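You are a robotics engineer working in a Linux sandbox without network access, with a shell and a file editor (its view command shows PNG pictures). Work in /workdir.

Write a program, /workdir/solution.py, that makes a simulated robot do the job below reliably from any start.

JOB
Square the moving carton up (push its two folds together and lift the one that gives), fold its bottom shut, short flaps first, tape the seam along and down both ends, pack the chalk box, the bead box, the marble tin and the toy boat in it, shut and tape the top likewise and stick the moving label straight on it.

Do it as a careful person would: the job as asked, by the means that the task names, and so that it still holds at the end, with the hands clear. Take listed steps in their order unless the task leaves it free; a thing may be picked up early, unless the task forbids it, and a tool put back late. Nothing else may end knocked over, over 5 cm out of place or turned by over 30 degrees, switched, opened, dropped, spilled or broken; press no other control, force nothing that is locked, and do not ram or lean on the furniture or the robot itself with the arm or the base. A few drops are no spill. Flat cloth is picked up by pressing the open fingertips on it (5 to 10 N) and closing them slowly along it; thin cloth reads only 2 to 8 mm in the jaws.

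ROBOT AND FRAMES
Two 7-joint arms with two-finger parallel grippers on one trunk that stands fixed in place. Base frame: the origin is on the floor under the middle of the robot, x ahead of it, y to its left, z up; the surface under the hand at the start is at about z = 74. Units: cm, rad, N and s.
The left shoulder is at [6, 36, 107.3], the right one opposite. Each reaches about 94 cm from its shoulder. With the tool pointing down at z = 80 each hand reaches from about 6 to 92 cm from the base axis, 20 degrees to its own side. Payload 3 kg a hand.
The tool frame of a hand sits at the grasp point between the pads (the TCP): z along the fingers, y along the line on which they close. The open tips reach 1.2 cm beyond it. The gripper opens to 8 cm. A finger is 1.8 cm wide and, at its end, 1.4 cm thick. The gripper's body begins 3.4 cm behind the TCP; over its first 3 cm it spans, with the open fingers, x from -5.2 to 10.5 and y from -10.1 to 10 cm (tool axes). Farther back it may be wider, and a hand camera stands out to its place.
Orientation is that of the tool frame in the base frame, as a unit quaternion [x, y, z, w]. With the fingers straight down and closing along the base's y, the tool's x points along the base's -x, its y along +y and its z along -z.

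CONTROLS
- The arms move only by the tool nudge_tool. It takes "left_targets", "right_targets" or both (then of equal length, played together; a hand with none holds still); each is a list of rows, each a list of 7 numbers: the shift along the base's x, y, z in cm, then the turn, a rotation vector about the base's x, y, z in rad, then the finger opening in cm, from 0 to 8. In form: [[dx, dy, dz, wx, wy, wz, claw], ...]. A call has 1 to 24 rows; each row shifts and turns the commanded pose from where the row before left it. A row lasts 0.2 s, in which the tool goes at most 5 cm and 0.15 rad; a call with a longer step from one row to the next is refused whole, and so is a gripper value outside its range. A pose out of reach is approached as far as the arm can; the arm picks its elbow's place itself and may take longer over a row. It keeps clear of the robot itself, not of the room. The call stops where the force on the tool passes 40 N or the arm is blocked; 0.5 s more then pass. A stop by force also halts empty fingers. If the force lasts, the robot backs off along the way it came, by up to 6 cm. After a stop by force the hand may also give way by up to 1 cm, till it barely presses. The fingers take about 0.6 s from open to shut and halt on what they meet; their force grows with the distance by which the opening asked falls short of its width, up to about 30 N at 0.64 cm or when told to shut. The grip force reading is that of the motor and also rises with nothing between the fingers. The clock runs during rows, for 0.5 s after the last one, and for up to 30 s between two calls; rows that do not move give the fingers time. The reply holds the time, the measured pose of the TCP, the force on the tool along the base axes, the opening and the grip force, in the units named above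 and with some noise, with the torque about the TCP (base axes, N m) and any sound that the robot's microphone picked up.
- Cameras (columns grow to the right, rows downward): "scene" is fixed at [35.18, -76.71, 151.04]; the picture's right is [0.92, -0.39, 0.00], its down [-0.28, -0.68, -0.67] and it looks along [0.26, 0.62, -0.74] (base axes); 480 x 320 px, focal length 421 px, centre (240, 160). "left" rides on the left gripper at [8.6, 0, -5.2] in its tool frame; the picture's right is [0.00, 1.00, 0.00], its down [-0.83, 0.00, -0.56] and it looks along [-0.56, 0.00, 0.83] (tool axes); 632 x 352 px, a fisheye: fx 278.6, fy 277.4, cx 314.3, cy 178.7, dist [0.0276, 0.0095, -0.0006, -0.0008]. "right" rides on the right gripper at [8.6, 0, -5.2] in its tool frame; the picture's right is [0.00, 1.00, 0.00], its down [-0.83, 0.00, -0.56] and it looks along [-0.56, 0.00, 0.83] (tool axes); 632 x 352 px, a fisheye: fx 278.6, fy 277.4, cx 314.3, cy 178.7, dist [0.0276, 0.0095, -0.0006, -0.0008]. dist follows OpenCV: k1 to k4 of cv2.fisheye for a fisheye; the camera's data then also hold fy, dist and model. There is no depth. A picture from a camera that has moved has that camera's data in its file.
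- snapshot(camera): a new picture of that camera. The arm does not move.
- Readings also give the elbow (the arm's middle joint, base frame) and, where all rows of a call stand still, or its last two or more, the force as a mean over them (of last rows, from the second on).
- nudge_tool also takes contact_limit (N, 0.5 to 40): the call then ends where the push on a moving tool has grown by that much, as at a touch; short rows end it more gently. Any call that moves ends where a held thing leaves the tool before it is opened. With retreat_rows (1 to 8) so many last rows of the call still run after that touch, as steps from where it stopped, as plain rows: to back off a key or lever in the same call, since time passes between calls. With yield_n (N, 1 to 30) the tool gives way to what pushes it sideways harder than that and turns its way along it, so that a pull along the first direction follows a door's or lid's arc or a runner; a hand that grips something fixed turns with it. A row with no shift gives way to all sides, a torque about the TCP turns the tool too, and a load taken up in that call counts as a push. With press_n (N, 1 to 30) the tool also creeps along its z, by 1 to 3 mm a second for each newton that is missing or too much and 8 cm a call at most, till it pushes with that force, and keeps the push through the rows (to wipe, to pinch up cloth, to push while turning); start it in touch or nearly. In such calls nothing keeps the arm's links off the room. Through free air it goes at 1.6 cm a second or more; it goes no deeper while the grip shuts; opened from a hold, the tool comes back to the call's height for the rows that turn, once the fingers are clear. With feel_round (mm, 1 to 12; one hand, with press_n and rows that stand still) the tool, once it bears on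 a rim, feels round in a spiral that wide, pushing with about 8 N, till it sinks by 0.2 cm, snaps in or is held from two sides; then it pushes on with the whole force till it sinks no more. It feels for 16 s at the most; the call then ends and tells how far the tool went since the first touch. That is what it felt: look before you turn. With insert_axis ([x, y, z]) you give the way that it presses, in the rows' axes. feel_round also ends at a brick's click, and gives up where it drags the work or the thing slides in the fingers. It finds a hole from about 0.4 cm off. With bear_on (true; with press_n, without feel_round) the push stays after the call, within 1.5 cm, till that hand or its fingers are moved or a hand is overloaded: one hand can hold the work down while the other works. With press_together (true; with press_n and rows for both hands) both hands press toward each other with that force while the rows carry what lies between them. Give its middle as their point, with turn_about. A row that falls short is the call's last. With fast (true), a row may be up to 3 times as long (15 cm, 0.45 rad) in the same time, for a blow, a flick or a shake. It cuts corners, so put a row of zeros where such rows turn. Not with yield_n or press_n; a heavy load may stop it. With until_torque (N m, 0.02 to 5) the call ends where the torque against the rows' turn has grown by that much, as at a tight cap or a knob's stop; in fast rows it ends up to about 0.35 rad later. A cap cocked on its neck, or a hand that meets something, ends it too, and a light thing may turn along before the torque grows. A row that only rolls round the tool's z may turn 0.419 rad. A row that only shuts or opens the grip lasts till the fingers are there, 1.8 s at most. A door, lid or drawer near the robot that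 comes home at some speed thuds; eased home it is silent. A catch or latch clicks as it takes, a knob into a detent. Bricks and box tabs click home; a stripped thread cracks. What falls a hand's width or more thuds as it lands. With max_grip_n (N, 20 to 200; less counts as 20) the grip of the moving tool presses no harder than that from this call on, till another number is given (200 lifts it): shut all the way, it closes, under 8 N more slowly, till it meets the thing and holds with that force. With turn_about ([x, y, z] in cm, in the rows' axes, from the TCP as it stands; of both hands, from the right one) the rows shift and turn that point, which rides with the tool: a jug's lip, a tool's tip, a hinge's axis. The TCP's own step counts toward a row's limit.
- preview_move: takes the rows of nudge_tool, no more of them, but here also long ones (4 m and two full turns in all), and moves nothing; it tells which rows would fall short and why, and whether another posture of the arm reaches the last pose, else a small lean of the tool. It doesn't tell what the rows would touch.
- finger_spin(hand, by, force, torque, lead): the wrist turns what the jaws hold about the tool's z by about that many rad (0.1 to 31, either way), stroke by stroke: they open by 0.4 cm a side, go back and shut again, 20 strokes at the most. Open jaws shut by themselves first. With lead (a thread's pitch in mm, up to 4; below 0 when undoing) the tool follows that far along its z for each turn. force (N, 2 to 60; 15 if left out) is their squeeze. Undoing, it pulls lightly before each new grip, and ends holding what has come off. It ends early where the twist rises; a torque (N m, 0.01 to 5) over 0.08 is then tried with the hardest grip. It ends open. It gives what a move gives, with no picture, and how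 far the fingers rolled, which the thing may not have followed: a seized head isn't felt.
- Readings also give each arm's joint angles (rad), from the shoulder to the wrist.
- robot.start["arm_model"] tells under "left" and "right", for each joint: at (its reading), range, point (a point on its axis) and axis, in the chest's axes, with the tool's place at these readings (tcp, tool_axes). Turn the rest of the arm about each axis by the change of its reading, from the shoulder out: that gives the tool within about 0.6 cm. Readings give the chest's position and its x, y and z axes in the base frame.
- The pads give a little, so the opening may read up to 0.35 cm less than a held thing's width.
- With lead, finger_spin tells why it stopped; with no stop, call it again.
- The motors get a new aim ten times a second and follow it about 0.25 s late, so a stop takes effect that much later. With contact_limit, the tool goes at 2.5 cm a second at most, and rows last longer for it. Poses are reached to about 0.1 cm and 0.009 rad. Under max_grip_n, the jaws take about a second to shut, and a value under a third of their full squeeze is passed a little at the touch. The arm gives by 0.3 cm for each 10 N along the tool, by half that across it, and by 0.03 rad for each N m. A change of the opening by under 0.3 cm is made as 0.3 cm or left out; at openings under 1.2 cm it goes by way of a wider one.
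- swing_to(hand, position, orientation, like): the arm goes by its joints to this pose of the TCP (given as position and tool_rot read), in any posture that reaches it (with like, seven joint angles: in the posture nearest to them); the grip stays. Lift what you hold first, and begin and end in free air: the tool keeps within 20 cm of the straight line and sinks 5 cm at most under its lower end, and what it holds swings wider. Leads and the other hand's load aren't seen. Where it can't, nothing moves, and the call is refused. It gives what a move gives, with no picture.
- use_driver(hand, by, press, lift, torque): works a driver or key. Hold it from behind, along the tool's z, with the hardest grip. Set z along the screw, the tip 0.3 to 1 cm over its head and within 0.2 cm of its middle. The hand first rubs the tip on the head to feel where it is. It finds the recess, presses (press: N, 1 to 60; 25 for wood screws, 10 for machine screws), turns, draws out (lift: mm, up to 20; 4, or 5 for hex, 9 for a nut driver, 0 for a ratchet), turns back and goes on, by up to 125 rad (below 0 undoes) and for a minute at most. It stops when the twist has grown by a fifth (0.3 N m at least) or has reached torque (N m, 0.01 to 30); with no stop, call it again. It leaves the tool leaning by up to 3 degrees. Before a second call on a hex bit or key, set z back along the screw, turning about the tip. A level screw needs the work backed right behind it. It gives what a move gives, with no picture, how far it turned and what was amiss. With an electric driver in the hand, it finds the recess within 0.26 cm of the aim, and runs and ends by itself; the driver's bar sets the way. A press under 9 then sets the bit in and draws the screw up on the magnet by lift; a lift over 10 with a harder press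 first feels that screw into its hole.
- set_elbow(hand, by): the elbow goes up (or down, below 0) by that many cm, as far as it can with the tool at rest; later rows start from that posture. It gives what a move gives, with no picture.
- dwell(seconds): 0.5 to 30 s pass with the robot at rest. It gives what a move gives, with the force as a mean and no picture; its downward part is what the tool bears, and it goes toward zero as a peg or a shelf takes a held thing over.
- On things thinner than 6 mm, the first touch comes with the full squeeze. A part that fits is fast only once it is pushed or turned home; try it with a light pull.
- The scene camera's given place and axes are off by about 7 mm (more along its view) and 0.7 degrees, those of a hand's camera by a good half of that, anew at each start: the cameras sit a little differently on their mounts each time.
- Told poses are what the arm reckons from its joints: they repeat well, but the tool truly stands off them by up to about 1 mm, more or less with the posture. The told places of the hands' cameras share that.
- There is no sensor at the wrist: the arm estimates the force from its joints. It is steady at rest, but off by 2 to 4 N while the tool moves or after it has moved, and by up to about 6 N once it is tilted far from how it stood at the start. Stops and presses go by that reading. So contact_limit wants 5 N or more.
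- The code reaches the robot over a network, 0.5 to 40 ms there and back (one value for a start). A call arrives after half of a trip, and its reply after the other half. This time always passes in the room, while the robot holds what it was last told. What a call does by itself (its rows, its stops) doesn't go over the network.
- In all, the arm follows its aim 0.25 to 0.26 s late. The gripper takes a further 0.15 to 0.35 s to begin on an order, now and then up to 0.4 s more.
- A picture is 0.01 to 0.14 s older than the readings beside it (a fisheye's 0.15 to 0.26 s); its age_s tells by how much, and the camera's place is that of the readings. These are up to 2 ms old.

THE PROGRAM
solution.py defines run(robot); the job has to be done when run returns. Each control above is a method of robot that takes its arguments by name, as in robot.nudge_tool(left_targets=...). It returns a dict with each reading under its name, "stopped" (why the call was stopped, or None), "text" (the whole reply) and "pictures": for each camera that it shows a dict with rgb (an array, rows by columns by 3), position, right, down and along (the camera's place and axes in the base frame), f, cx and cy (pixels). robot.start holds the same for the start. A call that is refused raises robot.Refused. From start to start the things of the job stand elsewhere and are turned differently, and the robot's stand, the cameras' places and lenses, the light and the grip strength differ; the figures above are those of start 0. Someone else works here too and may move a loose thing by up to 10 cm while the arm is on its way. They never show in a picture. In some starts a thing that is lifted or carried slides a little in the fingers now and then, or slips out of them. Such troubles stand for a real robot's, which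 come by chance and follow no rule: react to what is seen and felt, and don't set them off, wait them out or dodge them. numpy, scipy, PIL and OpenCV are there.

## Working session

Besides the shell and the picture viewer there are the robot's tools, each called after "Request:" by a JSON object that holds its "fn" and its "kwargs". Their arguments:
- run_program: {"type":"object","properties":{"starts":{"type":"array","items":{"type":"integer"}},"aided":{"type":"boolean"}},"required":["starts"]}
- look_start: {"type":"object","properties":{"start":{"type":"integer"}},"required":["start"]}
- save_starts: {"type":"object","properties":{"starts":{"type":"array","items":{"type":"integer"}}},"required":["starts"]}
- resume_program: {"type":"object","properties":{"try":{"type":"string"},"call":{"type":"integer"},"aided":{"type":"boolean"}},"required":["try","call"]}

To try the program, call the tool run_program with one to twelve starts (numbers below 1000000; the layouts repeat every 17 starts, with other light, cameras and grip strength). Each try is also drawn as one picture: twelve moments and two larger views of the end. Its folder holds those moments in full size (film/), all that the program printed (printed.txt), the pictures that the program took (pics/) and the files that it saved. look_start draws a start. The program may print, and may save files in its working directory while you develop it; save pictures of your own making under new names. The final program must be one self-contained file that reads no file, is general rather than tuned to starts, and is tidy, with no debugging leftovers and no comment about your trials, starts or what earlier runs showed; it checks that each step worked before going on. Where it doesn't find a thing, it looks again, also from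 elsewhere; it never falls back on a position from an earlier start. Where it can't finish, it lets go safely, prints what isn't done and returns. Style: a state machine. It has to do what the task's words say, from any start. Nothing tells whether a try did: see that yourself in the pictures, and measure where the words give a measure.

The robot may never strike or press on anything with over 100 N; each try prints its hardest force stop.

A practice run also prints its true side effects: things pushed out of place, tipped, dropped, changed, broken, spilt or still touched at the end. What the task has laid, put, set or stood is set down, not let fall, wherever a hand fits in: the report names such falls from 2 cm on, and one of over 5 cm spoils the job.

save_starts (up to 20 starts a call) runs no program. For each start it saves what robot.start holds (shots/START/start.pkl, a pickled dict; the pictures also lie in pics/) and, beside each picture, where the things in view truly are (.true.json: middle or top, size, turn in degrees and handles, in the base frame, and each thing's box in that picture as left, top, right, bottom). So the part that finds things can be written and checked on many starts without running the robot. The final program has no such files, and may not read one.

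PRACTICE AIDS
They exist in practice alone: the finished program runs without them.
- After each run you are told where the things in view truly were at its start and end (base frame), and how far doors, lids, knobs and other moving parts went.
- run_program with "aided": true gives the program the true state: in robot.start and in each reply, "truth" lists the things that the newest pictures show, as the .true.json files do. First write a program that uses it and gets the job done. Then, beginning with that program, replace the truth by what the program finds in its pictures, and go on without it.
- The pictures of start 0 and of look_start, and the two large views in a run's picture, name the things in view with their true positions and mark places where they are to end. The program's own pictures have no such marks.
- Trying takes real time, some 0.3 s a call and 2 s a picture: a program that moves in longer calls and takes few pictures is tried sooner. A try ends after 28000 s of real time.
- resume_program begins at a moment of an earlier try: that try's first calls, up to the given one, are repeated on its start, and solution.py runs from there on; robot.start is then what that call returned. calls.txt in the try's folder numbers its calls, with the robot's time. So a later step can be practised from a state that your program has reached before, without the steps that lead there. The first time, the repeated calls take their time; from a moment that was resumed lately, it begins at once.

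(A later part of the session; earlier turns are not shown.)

```bash
cd /workdir; ls; ls dev; wc -l dev/*.py; cat dev/base.py
```

```text
__pycache__
dev
pics
runs
shots
solution.py
start0
tmp
base.py
e1.py
e2.py
g.py
lg.sh
mk.sh
mont.py
r3.py
r4.py
r5.py
r6.py
reach1.py
reach2.py
tools.py
  241 dev/base.py
    9 dev/e1.py
   26 dev/e2.py
    8 dev/g.py
   19 dev/mont.py
   11 dev/r3.py
   38 dev/r4.py
   13 dev/r5.py
    3 dev/r6.py
   27 dev/reach1.py
   10 dev/reach2.py
   55 dev/tools.py
  460 total
import numpy as np, cv2, pickle, json
from scipy.spatial.transform import Rotation as Rot
np.set_printoptions(precision=2, suppress=True, linewidth=200)
_log=open('log.txt','w')
def print(*a): _log.write(' '.join(str(x) for x in a)+'\n'); _log.flush()
DOWN = np.diag([-1.0, 1.0, -1.0])
def V(*a): return np.array(a, float)
def unit(v): v=np.asarray(v,float); return v/np.linalg.norm(v)
def rot(axis, deg): return Rot.from_rotvec(unit(axis)*np.radians(deg)).as_matrix()
def Rx(d): return rot([1,0,0],d)
def Ry(d): return rot([0,1,0],d)
def Rz(d): return rot([0,0,1],d)
def frame(z, y=None, x=None):
    z=unit(z)
    if y is not None:
        y=unit(np.asarray(y,float)-z*np.dot(y,z)); x=np.cross(y,z)
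    else:
        x=unit(np.asarray(x,float)-z*np.dot(x,z)); y=np.cross(z,x)
    return np.column_stack([x,y,z])
L,R='left','right'
class Bot:
    def __init__(s, robot):
        s.r=robot; s.last=dict(robot.start); s.n=-1; s.said=-1; s.showq=False
        s.claw={h: min(8.0,max(0.0,s.last[h+'_opening'])) for h in (L,R)}
        s.truth={}
        s.take(robot.start); s.cp={}; s.cR={}; s.sync(L); s.sync(R)
    def sync(s,h): s.cp[h]=s.p(h); s.cR[h]=s.R(h)
    def take(s, rep):
        s.last.update(rep); s.rep=rep; s.n+=1
        for t in (rep.get('truth') or []):
            if isinstance(t,dict): s.truth[t['name']]=t
        return rep
    def p(s,h): return np.array(s.last[h+'_position'],float)
    def R(s,h): return Rot.from_quat(s.last[h+'_tool_rot']).as_matrix()
    def F(s,h): return np.array(s.last[h+'_force'],float)
    def rows(s,h,way,step,turn):
        p,Rm,c=s.cp[h],s.cR[h],s.claw[h]; segs=[]
        for w in way:
            q=p if w[0] is None else np.asarray(w[0],float); Q=Rm if len(w)<2 or w[1] is None else w[1]
            d=c if len(w)<3 or w[2] is None else w[2]
            rv=Rot.from_matrix(Q@Rm.T).as_rotvec()
            n=max(1,int(np.ceil(max(np.linalg.norm(q-p)/step,np.linalg.norm(rv)/turn))))
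            segs.append((q-p,rv,d,n)); p,Rm,c=q,Q,d
        return segs
    def go(s, ways, step=4.0, turn=0.14, hold=0, log=True, **kw):
        segs={h:s.rows(h,w,step,turn) for h,w in ways.items()}
        m=max(len(x) for x in segs.values()); out={h:[] for h in segs}
        for i in range(m):
            n=max(x[i][3] for x in segs.values() if i<len(x))
            for h,x in segs.items():
                if i<len(x): dp,rv,c,_=x[i]
                else: dp,rv,c=np.zeros(3),np.zeros(3),x[-1][2]
                out[h]+= [[*map(float,dp/n),*map(float,rv/n),float(c)]]*n
        for h in out: out[h]+=[[0,0,0,0,0,0,out[h][-1][6]]]*hold
        N=len(next(iter(out.values())))
        for a in range(0,N,24):
            rep=s.take(s.r.nudge_tool(**{h+'_targets':r[a:a+24] for h,r in out.items()},**kw))
            loose=rep['stopped'] or 'out of reach' in rep['text'] or 'press_n' in kw or 'yield_n' in kw
            for h in out:
                s.claw[h]=out[h][a:a+24][-1][6]
                for r in out[h][a:a+24]:
                    s.cp[h]=s.cp[h]+r[:3]; s.cR[h]=Rot.from_rotvec(r[3:6]).as_matrix()@s.cR[h]
                if loose: s.sync(h)
            if rep['stopped']: break
        if log: s.log(list(ways))
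        return rep
    def move(s,h,p=None,Rm=None,c=None,**kw): return s.go({h:[(p,Rm,c)]},**kw)
    def by(s,h,d,**kw): return s.move(h,s.cp[h]+np.asarray(d,float),**kw)
    def grip(s,h,c,**kw): return s.move(h,None,None,c,**kw)
    def swing(s,h,p,Rm,like=None):
        kw={} if like is None else {'like':list(map(float,like))}
        rep=s.take(s.r.swing_to(hand=h,position=list(map(float,p)),orientation=list(map(float,Rot.from_matrix(Rm).as_quat())),**kw)); s.sync(h); s.log([h]); return rep
    def log(s,hs):
        f=lambda v:'['+' '.join('%.1f'%x for x in v)+']'
        print('#%d'%s.n,' '.join('%s%s e%s F%s o%.1f%s'%(h[0].upper(),f(s.p(h)),f(s.p(h)-s.cp[h]),f(s.F(h)),s.last[h+'_opening'],(' q'+f(s.last[h+'_joint angles'])) if s.showq else '') for h in hs))
        extra=[l for l in s.rep['text'].split('\n') if not l.startswith(('t:','left_','right_','chest','left joints','right joints','stops so far'))]
        if extra and s.said!=s.n: print('   ',' | '.join(extra)[:170]); s.said=s.n
    def snap(s,c,name=None):
        rep=s.take(s.r.snapshot(camera=c)); pic=rep['pictures'][c]
        if name:
            cv2.imwrite(name+'.png',pic['rgb'][:,:,::-1]); pickle.dump({'pic':pic,'state':{k:v for k,v in s.last.items() if k not in('pictures',)}},open(name+'.pkl','wb'))
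        return pic
    def ang(s,cam='scene',name=None):
        s.truth={}; s.snap(cam,name)
        c=s.truth.get('moving carton')
        print('   A',' '.join('%s=%.1f'%(''.join(w[0] for w in n.split()[2:]),t['now']) for n,t in sorted(s.truth.items()) if 'now' in t and abs(t['now'])>0.9), c and (c['centre'],c['yaw'],c['tilt']))
    def tell(s,*keys):
        for n,t in s.truth.items():
            if any(k in n for k in keys): print('   T',n,{k:v for k,v in t.items() if k not in('name','box','moves','shut_open')})
CAM=V(8.6,0,-5.2); CAMR=np.column_stack([[0,1,0],unit([-0.827,0,-0.562]),unit([-0.562,0,0.827])])
def look_pose(eye, target, up):
    a=unit(np.asarray(target,float)-eye); C=frame(a,y=up); Rm=C@CAMR.T
    return np.asarray(eye,float)-Rm@CAM, Rm
def project(pic, P):
    P=np.asarray(P,float); d=P-pic['position']; x,y,z=d@pic['right'],d@pic['down'],d@pic['along']
    if pic.get('model')=='fisheye':
        r=np.hypot(x,y)+1e-9; th=np.arctan2(r,z); k=pic['dist']; t2=th*th
        s=th*(1+t2*(k[0]+t2*(k[1]+t2*(k[2]+t2*k[3]))))/r
        return np.stack([pic['cx']+pic['f']*s*x, pic['cy']+pic['fy']*s*y],-1)
    return np.stack([pic['cx']+pic['f']*x/z, pic['cy']+pic.get('fy',pic['f'])*y/z],-1)
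def ray(pic, uv):
    uv=np.asarray(uv,float); a=(uv[...,0]-pic['cx'])/pic['f']; b=(uv[...,1]-pic['cy'])/pic.get('fy',pic['f'])
    if pic.get('model')=='fisheye':
        rd=np.hypot(a,b)+1e-12; th=rd.copy(); k=pic['dist']
        for _ in range(8):
            t2=th*th; th=rd/(1+t2*(k[0]+t2*(k[1]+t2*(k[2]+t2*k[3]))))
        a,b,c=a*np.sin(th)/rd,b*np.sin(th)/rd,np.cos(th)
    else: c=np.ones_like(a)
    d=a[...,None]*pic['right']+b[...,None]*pic['down']+c[...,None]*pic['along']
    return d/np.linalg.norm(d,axis=-1,keepdims=True)
def on_z(pic,uv,z):
    d=ray(pic,uv); return pic['position']+d*((z-pic['position'][2])/d[...,2])[...,None]
def axis_turn(a,t):
    K=np.array([[0,-a[2],a[1]],[a[2],0,-a[0]],[-a[1],a[0],0]]); return np.eye(3)+np.sin(t)*K+(1-np.cos(t))*K@K
class Kin:
    def __init__(s,m,chest=(0,0,107.3)):
        s.q0=np.array(m['at']); s.lo,s.hi=np.array(m['range']).T; s.pt=np.array(m['point'])+chest
        s.ax=np.array([unit(a) for a in m['axis']]); s.tcp=np.array(m['tcp'])+chest
        s.R0=Rot.from_matrix(np.array(m['tool_axes']).T).as_matrix()
    def fk(s,q):
        Rm=np.eye(3); t=np.zeros(3); P=np.zeros((7,3)); A=np.zeros((7,3))
        for i in range(7):
            P[i]=Rm@s.pt[i]+t; A[i]=Rm@s.ax[i]; Q=axis_turn(s.ax[i],q[i]-s.q0[i])
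            t=Rm@(s.pt[i]-Q@s.pt[i])+t; Rm=Rm@Q
        return Rm@s.tcp+t,Rm@s.R0,P,A
    def ik(s,p,Rm,q,it=60,centre=0.0):
        q=np.array(q,float)
        for k in range(it):
            x,X,P,A=s.fk(q); e=np.r_[(p-x)/30,Rot.from_matrix(Rm@X.T).as_rotvec()]; n=np.linalg.norm(e)
            if n<2e-3 and (centre==0 or k>it-8): return q
            J=np.vstack([np.cross(A,x-P).T/30,A.T]); Ji=J.T@np.linalg.inv(J@J.T+2e-3*np.eye(6))
            dq=Ji@(e*min(1,0.4/max(n,1e-9)))
            if centre and k<=it-8:
                g=np.maximum(0,0.6-(q-s.lo))-np.maximum(0,0.6-(s.hi-q)); dq+=centre*(g-Ji@(J@g))
            q=np.clip(q+dq,s.lo+0.02,s.hi-0.02)
        return None
    def margin(s,q): return float(np.min(np.minimum(q-s.lo,s.hi-q)))
    def follow(s,poses,q,centre=0.3):
        out=[]
        for p,Rm in poses:
            q=s.ik(p,Rm,q,20,centre)
            if q is None: return None
            out.append(q)
        return np.array(out)
def gun(roller,t,n,phi,flip=False,pitch=0):
    gz=np.cross(-n,-t); G=rot(gz,-phi)@np.column_stack([-n,-t,gz])
    return roller-G@V(19.05,-3.3,0), G@Ry(-pitch)@(Rz(180) if flip else np.eye(3))@DOWN
UP=V(0,0,1)
def press_pose(P,n,u,tau):
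    t=np.radians(tau); Rm=frame(-n*np.cos(t)+u*np.sin(t),x=n*np.sin(t)+u*np.cos(t))
    return P-Rm@V(-.9*np.sign(tau),0,1.2),Rm
def carton(b,cam='scene',name=None):
    b.ang(cam,name); b.tell('carton inside')
QLO=V(-2.86,-1.73,-2.86,0.1,-2.86,-0.58,-3.65); QHI=V(2.86,1.73,2.86,3.04,2.86,3.12,2.08)
SH=V(6,-36,107.3); MIR={L:V(1,-1,1),R:V(1,1,1)}
def mirror(h,p,Rm): m=MIR[h]; return p*m,Rm*np.outer(m,m)
def _rz(a):
    c,s=np.cos(a),np.sin(a); o=np.zeros_like(c); return np.moveaxis(np.array([[c,-s,o],[s,c,o],[o,o,o+1]]),(0,1),(-2,-1))
def _ry(a):
    c,s=np.cos(a),np.sin(a); o=np.zeros_like(c); return np.moveaxis(np.array([[c,o,s],[o,o+1,o],[-s,o,c]]),(0,1),(-2,-1))
ELB,FORE,TOOL=V(8.25,0,31.6),V(-8.25,0,38.4),V(-8.8,0,20.7)
def all_ik(h,p,Rm,n=120):
    p,Rm=mirror(h,p,Rm); q7=np.linspace(QLO[6],QHI[6],n); R6=Rm@_rz(-q7); W=p-SH-R6@TOOL
    c=((W*W).sum(1)-ELB@ELB-FORE@FORE)/(2*np.linalg.norm(ELB)*np.linalg.norm(FORE))
    with np.errstate(invalid='ignore',divide='ignore'):
        q4=.467+np.arccos(c); W4=_ry(-q4)@ELB+FORE; W6=np.einsum('nji,nj->ni',R6,W); s5=np.arcsin(-W6[:,1]/W4[:,0]); out=[]
        for q5 in (s5,(2*np.pi-s5)%(2*np.pi)-np.pi):
            q6=(np.arctan2(W4[:,0]*np.cos(q5),W4[:,2])-np.arctan2(W6[:,0],W6[:,2])+2)%(2*np.pi)-2
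            R3=R6@_ry(-q6)@_rz(-q5)@_ry(-q4)
            for sg in (1,-1):
                out.append(np.stack([np.arctan2(sg*R3[:,1,2],sg*R3[:,0,2]),sg*np.arccos(R3[:,2,2]),np.arctan2(sg*R3[:,2,1],-sg*R3[:,2,0]),q4,q5,q6,q7],1))
        Q=np.concatenate(out); return Q[((Q>QLO)&(Q<QHI)).all(1)]
def fk(q):
    q=np.asarray(q,float); R1=_rz(q[...,0]); R2=R1@_ry(q[...,1]); R3=R2@_rz(q[...,2]); R4=R3@_ry(q[...,3]); R5=R4@_rz(q[...,4]); R6=R5@_ry(q[...,5])
    E=SH+R3@ELB; W=E+R4@FORE; return W+R6@TOOL,R6@_rz(q[...,6]),E,W,(R1,R2,R3,R4,R5,R6)
def margin(Q): return np.minimum(Q-QLO,QHI-Q).min(-1)
def dense(poses,step=4,turn=.25):
    out=[poses[0][:2]]
    for a,b in zip(poses,poses[1:]):
        p,A,q,B=a[0],a[1],b[0],b[1]
        rv=Rot.from_matrix(B@A.T).as_rotvec(); n=max(1,int(np.ceil(max(np.linalg.norm(q-p)/step,np.linalg.norm(rv)/turn))))
        out+=[(p+(q-p)*i/n,Rot.from_rotvec(rv*i/n).as_matrix()@A) for i in range(1,n+1)]
    return out
def follow(h,Q,poses):
    """Joint paths (steps x N x 7) that the arm takes along the poses from the postures Q, and their worst miss."""
    out=[]; miss=np.zeros(len(Q))
    for p,Rm in dense(poses,3,.12):
        p,Rm=mirror(h,p,Rm)
        for it in range(3):
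            x,X,E,W,(R1,R2,R3,R4,R5,R6)=fk(Q)
            e=np.c_[(p-x)/30,Rot.from_matrix(Rm@X.transpose(0,2,1)).as_rotvec()]
            if it==2: miss=np.maximum(miss,np.linalg.norm(e,axis=1)); break
            A=np.stack([R1[...,2],R2[...,1],R3[...,2],R4[...,1],R5[...,2],R6[...,1],R6[...,2]],1); S=np.broadcast_to(SH,E.shape)
            Jt=np.concatenate([np.cross(A,x[:,None]-np.stack([S,S,S,E,W,W,x],1))/30,A],2)
            Q=Q+(Jt@np.linalg.solve(Jt.transpose(0,2,1)@Jt+1e-4*np.eye(6),e[...,None]))[...,0]
        out.append(Q)
    return np.array(out),miss
def postures(h,poses,n=120):
    Q=all_ik(h,*poses[0][:2],n)
    if not len(Q): return None
    T,miss=follow(h,Q,poses); m=margin(T).min(0)-20*miss
    _,_,E,W,_=fk(T); side=-1
    low=np.minimum(E[...,2].min(0)-92,W[...,2].min(0)-86)/20; inner=((side*E[...,1]).min(0)-18)/20
    score=np.minimum(np.minimum(m,low),inner); o=np.argsort(-score)
    return score[o],T[:,o]
HAND=np.array([[0,0,1.2],[0,10,-3.4],[0,-10,-3.4],[11,0,-5],[0,0,-14]])
GUNPTS=np.array([[19,-3.3,0],[8,8,0],[-10,0,0]])@Ry(-21)@DOWN
def body_points(h,Q,load=None):
    x,X,E,W,_=fk(Q); T=(HAND if load is None else np.r_[HAND,load])*MIR[h]
    P=x[...,None,:]+np.einsum('...ij,nj->...ni',X,T)
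    return np.concatenate([P,np.stack([E,(E+W)/2,W],-2)],-2)*MIR[h]
def route(b,h,goal,load=None,floor=104):
    q=np.array(b.last[h+'_joint angles']); o=L if h==R else R; other=body_points(o,np.array(b.last[o+'_joint angles']))
    via=np.clip((q+goal)/2+np.random.default_rng(0).normal(size=(400,7))*np.linspace(0,1.2,400)[:,None],QLO+.1,QHI-.1)
    t=np.linspace(0,1,12)[:,None,None]; Q=np.concatenate([q+t*(via-q),via+t*(goal-via)]); P=body_points(h,Q,load)
    gap=np.linalg.norm(P[...,None,:]-other,axis=-1).min(-1)-16
    c=np.stack([P[...,2]-floor,gap,np.maximum(np.hypot(P[...,0],P[...,1])-22,P[...,2]-130)],-1)
    bad=np.maximum(0,np.minimum(0,np.minimum(c[0],c[-1]))-c).max((0,2,3))
    cost=bad+np.linalg.norm(via-q,axis=1)+np.linalg.norm(goal-via,axis=1)+.03*np.linalg.norm(np.diff(P[:,:,0],axis=0),axis=-1).sum(0)
    i=np.argmin(cost); print('   route',h,'bad %.1f'%bad[i],i,via[i]); out=[]
    for a,z in ((q,via[i]),(via[i],goal)) if i else ((q,goal),):
        n=int(np.ceil(np.abs(z-a).max()/.9)); out+=[a+(z-a)*k/n for k in range(1,n+1)]
    return out
def enter(b,h,poses,load=None,floor=104):
    s,T=postures(h,poses); q=np.array(b.last[h+'_joint angles'])
    i=np.argmax(np.minimum(s,.4)-.03*np.abs(T[0]-q).sum(1)); print('   plan',h,'%.2f'%s[i],T[0,i],T[-1,i])
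    for q in route(b,h,T[0,i],load,floor):
        x,X=mirror(h,*fk(q)[:2]); b.swing(h,x,X,like=q)
def fold_pose(P,n,th,r,lean=0,side=None):
    """Shut fingers against the outside of a flap (crease middle P, outward n) folded th degrees inward."""
    t,l=np.radians(th),np.radians(lean); d=-n*np.sin(t)+UP*np.cos(t); m=n*np.cos(t)+UP*np.sin(t)
    Rm=frame(-UP*np.cos(l)-n*np.sin(l),x=n*np.cos(l)-UP*np.sin(l))
    if th+lean<0: c=V(-.9,0,1.2-(7.4-r)); C=P+7.4*d+.35*m
    else: c=V(-.9 if th+lean<90 else .9,0,1.2); C=P+r*d+.35*m
    return C-Rm@c,Rm
def box_frame(b):
    t=b.truth; c=t['moving carton']
    print('   C',c['centre'],c['yaw'],c['tilt'])
def stroke(O,A,psi=(8,14,45,62),pitch=21):
    g=lambda a,z,ps:gun(O+a*A+z*UP,A,UP,-ps,pitch=pitch)
    return [g(-17,12,psi[0]),g(-16,0,psi[0]),g(-12.65,-6,psi[0]),g(-12.65,0,psi[0]),g(-11,1.3,psi[1]),g(-4,1.3,psi[1]),g(11,1.3,psi[2]),g(12.65,0,psi[3]),g(12.65,-6,psi[3]),g(12.65,-6,40),g(16,0,40)]
```

```bash
cd /workdir; cat dev/g.py; echo ------; cat dev/e1.py; echo ------; cat dev/r4.py; echo -----; cat dev/mk.sh dev/lg.sh dev/mont.py
```

```text
A=unit([-1,1,0]); B=unit([1,1,0]); O=V(52.35,-1.4,92.05)
W=lambda a,bb,z:O+a*A+bb*B+z*UP
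g=lambda a,z,ps:gun(O+a*A+z*UP,A,UP,-ps,pitch=21)
def mk_at(b):
    def at(*w,step=.5,cam='scene',name=None):
        b.go({R:[g(*x) for x in w]},step=step,turn=.05,hold=3,log=False); F=b.F(R); print('      at',w[-1],'Fa %.1f Fb %.1f Fz %.1f'%(F@A,F@B,F[2]),'tq %.2f'%(V(*b.last['right_wrist_torque'])@B),[l for l in b.rep['text'].split('\n') if not l.startswith(('t:','left_','right_','chest','left joints','right joints','stops so far'))] or '')
        if name: b.ang(cam,name)
    return at
------
def run(robot):
    b=Bot(robot); b.claw={L:7,R:0}; at=mk_at(b)
    b.by(L,-.5*UP,hold=2)
    at((-17,0,0),(-15,-8,-20),step=3)
    for ps,aa in ((-20,(-12.6,-12.2,-11.8)),(-45,(-12.6,-12.3,-12.0,-11.7))):
        at((-15,-8,ps),step=2); z=-8
        for a in aa:
            at((a,z,ps),step=.3); z+=1.5; at((a,z,ps),step=.5)
        at((-19,z,ps),step=1.5,name='a%d'%-ps); b.tell('gun'); b.showq=True; b.log([R])
------
from tools import *
from scipy.spatial import cKDTree
from scipy.sparse import coo_matrix
from scipy.sparse.csgraph import connected_components, dijkstra
def stroke(O,A,p1,p2,pitch=21,flip=False,d=5.5):
    g=lambda a,z,ps:gun(O+a*A+z*UP,A,UP,-ps,pitch=pitch,flip=flip)
    w=[(-12.65,-d,p1),(-12.65,0,p1)]+[(-11.35-1.3*np.cos(t),1.3*np.sin(t),p1+(-5-p1)*t/(np.pi/2)) for t in np.linspace(0,np.pi/2,7)[1:]]
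    w+=[(a,1.3,10+a*15/11.35) for a in np.linspace(-11.35,11.35,6)[1:]]+[(11.35+1.3*np.sin(t),1.3*np.cos(t),25+(p2-25)*t/(np.pi/2)) for t in np.linspace(0,np.pi/2,7)[1:]]+[(12.65,-d,p2)]
    return [g(*x) for x in w]
def score(Q):
    x,X,E,W,_=fk(Q); ob=V(6,36)
    c=np.minimum(np.linalg.norm(W[:,:2]-ob,axis=1),np.linalg.norm(E[:,:2]-ob,axis=1))
    return np.minimum.reduce([margin(Q),(E[:,2]-86)/20,(W[:,2]-82)/20,(c-18)/20])
def widest(h,poses,n=200,link=.3,path=False):
    P=dense(poses,2.5,.1); Qs=[all_ik(h,p,Rm,n) for p,Rm in P]
    if min(len(q) for q in Qs)==0: return -9,None
    idx=np.concatenate([np.full(len(q),i) for i,q in enumerate(Qs)]); Q=np.concatenate(Qs); s=score(Q)
    pr=cKDTree(np.c_[Q,idx*link*.6]).query_pairs(link*1.2,output_type='ndarray')
    pr=pr[np.abs(idx[pr[:,0]]-idx[pr[:,1]])<=1]; w=np.minimum(s[pr[:,0]],s[pr[:,1]]); best=-1
    for th in (0,.05,.1,.15,.2,.25,.3,.4):
        k=pr[w>th]; _,lab=connected_components(coo_matrix((np.ones(len(k)),k.T),(len(Q),)*2),directed=False)
        if not np.intersect1d(lab[idx==0],lab[idx==len(P)-1]).size: break
        best=th
    if path and best>=0:
        k=pr[w>best]; G=coo_matrix((np.linalg.norm(Q[k[:,0]]-Q[k[:,1]],axis=1)+1e-3,k.T),(len(Q),)*2)
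        d,pre,_=dijkstra(G,False,np.flatnonzero(idx==0),return_predecessors=True,min_only=True)
        e=np.flatnonzero(idx==len(P)-1); j=e[np.argmin(d[e])]; out=[]
        while j>=0: out.append(np.r_[idx[j],Q[j]]); j=pre[j]
        return best,np.array(out[::-1])
    return best,None
AZ=lambda az:V(np.cos(np.radians(az)),np.sin(np.radians(az)),0)
if __name__=='__main__':
  for flip in (False,True):
   for az in (90,105,120,135,150):
    print('flip',flip,'az',az,end=': ')
    for x,y in ((52,-8),(52,2),(60,-8),(60,2),(68,-8),(68,2),(76,0)):
        print((x,y),*['%5.2f'%widest(R,stroke(V(x,y,T),AZ(az),-65,85,flip=flip))[0] for T in (92,85)],end=' ',flush=True)
    print()
-----
#!/bin/bash
cd /workdir; cat dev/base.py "$@" > solution.py; python3 -m py_compile solution.py
#!/bin/bash
d=$(ls -d /workdir/runs/*/ | sort | tail -1); cat $d/log.txt | cut -c1-220 | tail -${1:-200}
import cv2,numpy as np,sys,glob,os
# usage: mont.py rundir cols scale name[:flip][@x0,y0,x1,y1] ...
d=sys.argv[1]
if not os.path.isdir(d): d=sorted(glob.glob('/workdir/runs/*'),key=os.path.getmtime)[-1] if d=='last' else glob.glob('/workdir/runs/%s_*'%d)[0]
cols=int(sys.argv[2]); sc=float(sys.argv[3]); ims=[]
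for n in sys.argv[4:]:
    crop=None
    if '@' in n: n,c=n.split('@'); crop=list(map(int,c.split(',')))
    fl=n.endswith(':f'); n=n.split(':')[0]
    for f in sorted(glob.glob(os.path.join(d,n+'.png'))):
        im=cv2.imread(f)
        if crop: im=im[crop[1]:crop[3],crop[0]:crop[2]]
        if fl: im=im[::-1,::-1]
        im=cv2.resize(im,None,fx=sc,fy=sc,interpolation=cv2.INTER_CUBIC if sc>1 else cv2.INTER_AREA)
        cv2.putText(im,os.path.basename(f)[:-4],(4,16),0,0.55,(255,255,0),1,cv2.LINE_AA); ims.append(im)
H=max(i.shape[0] for i in ims); W=max(i.shape[1] for i in ims); rows=-(-len(ims)//cols)
out=np.zeros((rows*H,cols*W,3),np.uint8)
for k,i in enumerate(ims): out[k//cols*H:k//cols*H+i.shape[0],k%cols*W:k%cols*W+i.shape[1]]=i
cv2.imwrite('/workdir/tmp/m.png',out); print(d,out.shape)
```

```bash
cd /workdir; cat dev/tools.py; echo; ls runs; for n in 017 022 023 024 025 026 028 030; do echo "=== $n"; d=$(ls -d runs/${n}_*); ls $d; done | head -120
```

```text
import sys,glob,os; sys.path.insert(0,'/workdir/dev')
_cwd=os.getcwd(); os.chdir('/workdir/tmp')
from base import *
os.chdir(_cwd)
from builtins import print
def rundir(d): return sorted(glob.glob('/workdir/runs/*'),key=os.path.getmtime)[-1] if d=='last' else glob.glob('/workdir/runs/%s_*'%d)[0]
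def load(d,n): return pickle.load(open(rundir(d)+'/'+n+'.pkl','rb'))
def ortho(pic,o,u,v,ur,vr,res,grid=1):
    U,W=np.meshgrid(np.arange(ur[0],ur[1],1/res),np.arange(vr[1],vr[0],-1/res))
    P=np.asarray(o,float)+U[...,None]*np.asarray(u,float)+W[...,None]*np.asarray(v,float)
    uv=project(pic,P).astype(np.float32); im=cv2.remap(pic['rgb'][:,:,::-1].copy(),uv[...,0],uv[...,1],cv2.INTER_CUBIC)
    if grid:
        ov=im.copy()
        for a in np.arange(np.ceil(ur[0]/grid)*grid,ur[1],grid):
            x=int(round((a-ur[0])*res)); cv2.line(ov,(x,0),(x,im.shape[0]),(255,255,0),1); cv2.putText(im,'%g'%a,(x+1,10),0,0.35,(255,0,0),1); cv2.putText(ov,'%g'%a,(x+1,10),0,0.35,(255,0,0),1)
        for a in np.arange(np.ceil(vr[0]/grid)*grid,vr[1],grid):
            y=int(round((vr[1]-a)*res)); cv2.line(ov,(0,y),(im.shape[1],y),(255,255,0),1); cv2.putText(im,'%g'%a,(0,y-1),0,0.35,(255,0,0),1); cv2.putText(ov,'%g'%a,(0,y-1),0,0.35,(255,0,0),1)
        im=cv2.addWeighted(im,0.75,ov,0.25,0)
    return im
def tri(obs):
    A=np.zeros((3,3)); B=np.zeros(3)
    for pic,uv in obs:
        d=ray(pic,np.array(uv,float)); M=np.eye(3)-np.outer(d,d); A+=M; B+=M@pic['position']
    return np.linalg.solve(A,B)
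def save(im): cv2.imwrite('/workdir/tmp/m.png',im); print(im.shape)
_st=pickle.load(open('/workdir/shots/0/start.pkl','rb'))
KIN={h:Kin(_st['arm_model'][h]) for h in (L,R)}
def explore(h,poses,n=30,seed=0,show=6):
    k=KIN[h]; rng=np.random.default_rng(seed); poses=dense(poses); res=[]
    for i in range(n):
        q=k.q0 if i==0 else rng.uniform(k.lo,k.hi)*0.7+0.3*k.q0
        q=k.ik(*poses[0],q,80,0.3)
        if q is None: continue
        Q=k.follow(poses,q)
        if Q is None: continue
        P=np.array([k.fk(x)[2] for x in Q])
        res.append((min(k.margin(x) for x in Q),Q[0],Q[-1],P[:,3,2].min(),P[:,4,2].min(),P[0,3]))
    res.sort(key=lambda r:-r[0]); seen=[]
    for r in res:
        if any(np.abs(r[1]-s).max()<0.5 for s in seen): continue
        seen.append(r[1]); print('m%.2f'%r[0],r[1],'->',r[2],'minz elbow %.0f wrist %.0f'%r[3:5],'elbow',r[5].round())
        if len(seen)>=show: break
    if not res: print('none')
def gun(roller,t,n,phi,flip=False,pitch=0):
    gz=np.cross(-n,-t); G=rot(gz,-phi)@np.column_stack([-n,-t,gz])
    return roller-G@V(19.05,-3.3,0), G@Ry(-pitch)@(Rz(180) if flip else np.eye(3))@DOWN
def show(tag,h,poses,k=1):
    r=postures(h,poses)
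    if r is None: print(tag,h,'none'); return
    s,T=r; seen=[]
    for i in range(len(s)):
        if any(np.abs(T[0,i]-x).max()<1.2 for x in seen): continue
        seen.append(T[0,i]); _,_,E,W,_=fk(T[:,i]); f=lambda v:'['+' '.join('%4.1f'%x for x in v)+']'
        print(tag,h[0],'s%5.2f'%s[i],f(T[0,i]),'->',f(T[-1,i]),'E',E[0].round(),E[-1].round(),'Wz %.0f'%W[:,2].min())
        if len(seen)>=k: break

002_start1
003_start0
004_start0
005_start0
006_start5
007_start5
008_start5
009_start5
010_start5
011_start5
012_start5
013_start5
014_start5
015_start5
016_start5
017_start5
018_start5
019_start5
020_start5
021_start5
022_start5
023_start5
024_start5
025_start5
026_start5
027_start5
028_start5
029_start5
030_start5
031_start5
032_start5
033_start5
034_start5
035_start5
=== 017
a115.pkl
a115.png
a45.pkl
a45.png
a75.pkl
a75.png
a80.pkl
a80.png
a95.pkl
a95.png
calls.txt
film
film.png
l1.pkl
l1.png
log.txt
pics
printed.txt
r1.pkl
r1.png
solution.py
=== 022
a.pkl
a.png
b.pkl
b.png
c0.pkl
c0.png
c1.pkl
c1.png
c2.pkl
c2.png
c3.pkl
c3.png
c4.pkl
c4.png
c5.pkl
c5.png
calls.txt
d.pkl
d.png
e.pkl
e.png
film
film.png
log.txt
pics
printed.txt
solution.py
=== 023
a.pkl
a.png
b.pkl
b.png
c.pkl
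c.png
calls.txt
film
film.png
log.txt
pics
printed.txt
solution.py
=== 024
calls.txt
film
film.png
log.txt
pics
printed.txt
solution.py
=== 025
a20.pkl
a20.png
a40.pkl
a40.png
a55.pkl
a55.png
calls.txt
film
film.png
log.txt
pics
printed.txt
solution.py
=== 026
calls.txt
film
film.png
l0.pkl
l0.png
l1.pkl
l1.png
log.txt
pics
printed.txt
r0.pkl
r0.png
r1.pkl
r1.png
s0.pkl
s0.png
s110.pkl
s110.png
s130.pkl
s130.png
s45.pkl
s45.png
s90.pkl
s90.png
solution.py
=== 028
calls.txt
film
film.png
l1.pkl
l1.png
l2.pkl
l2.png
```

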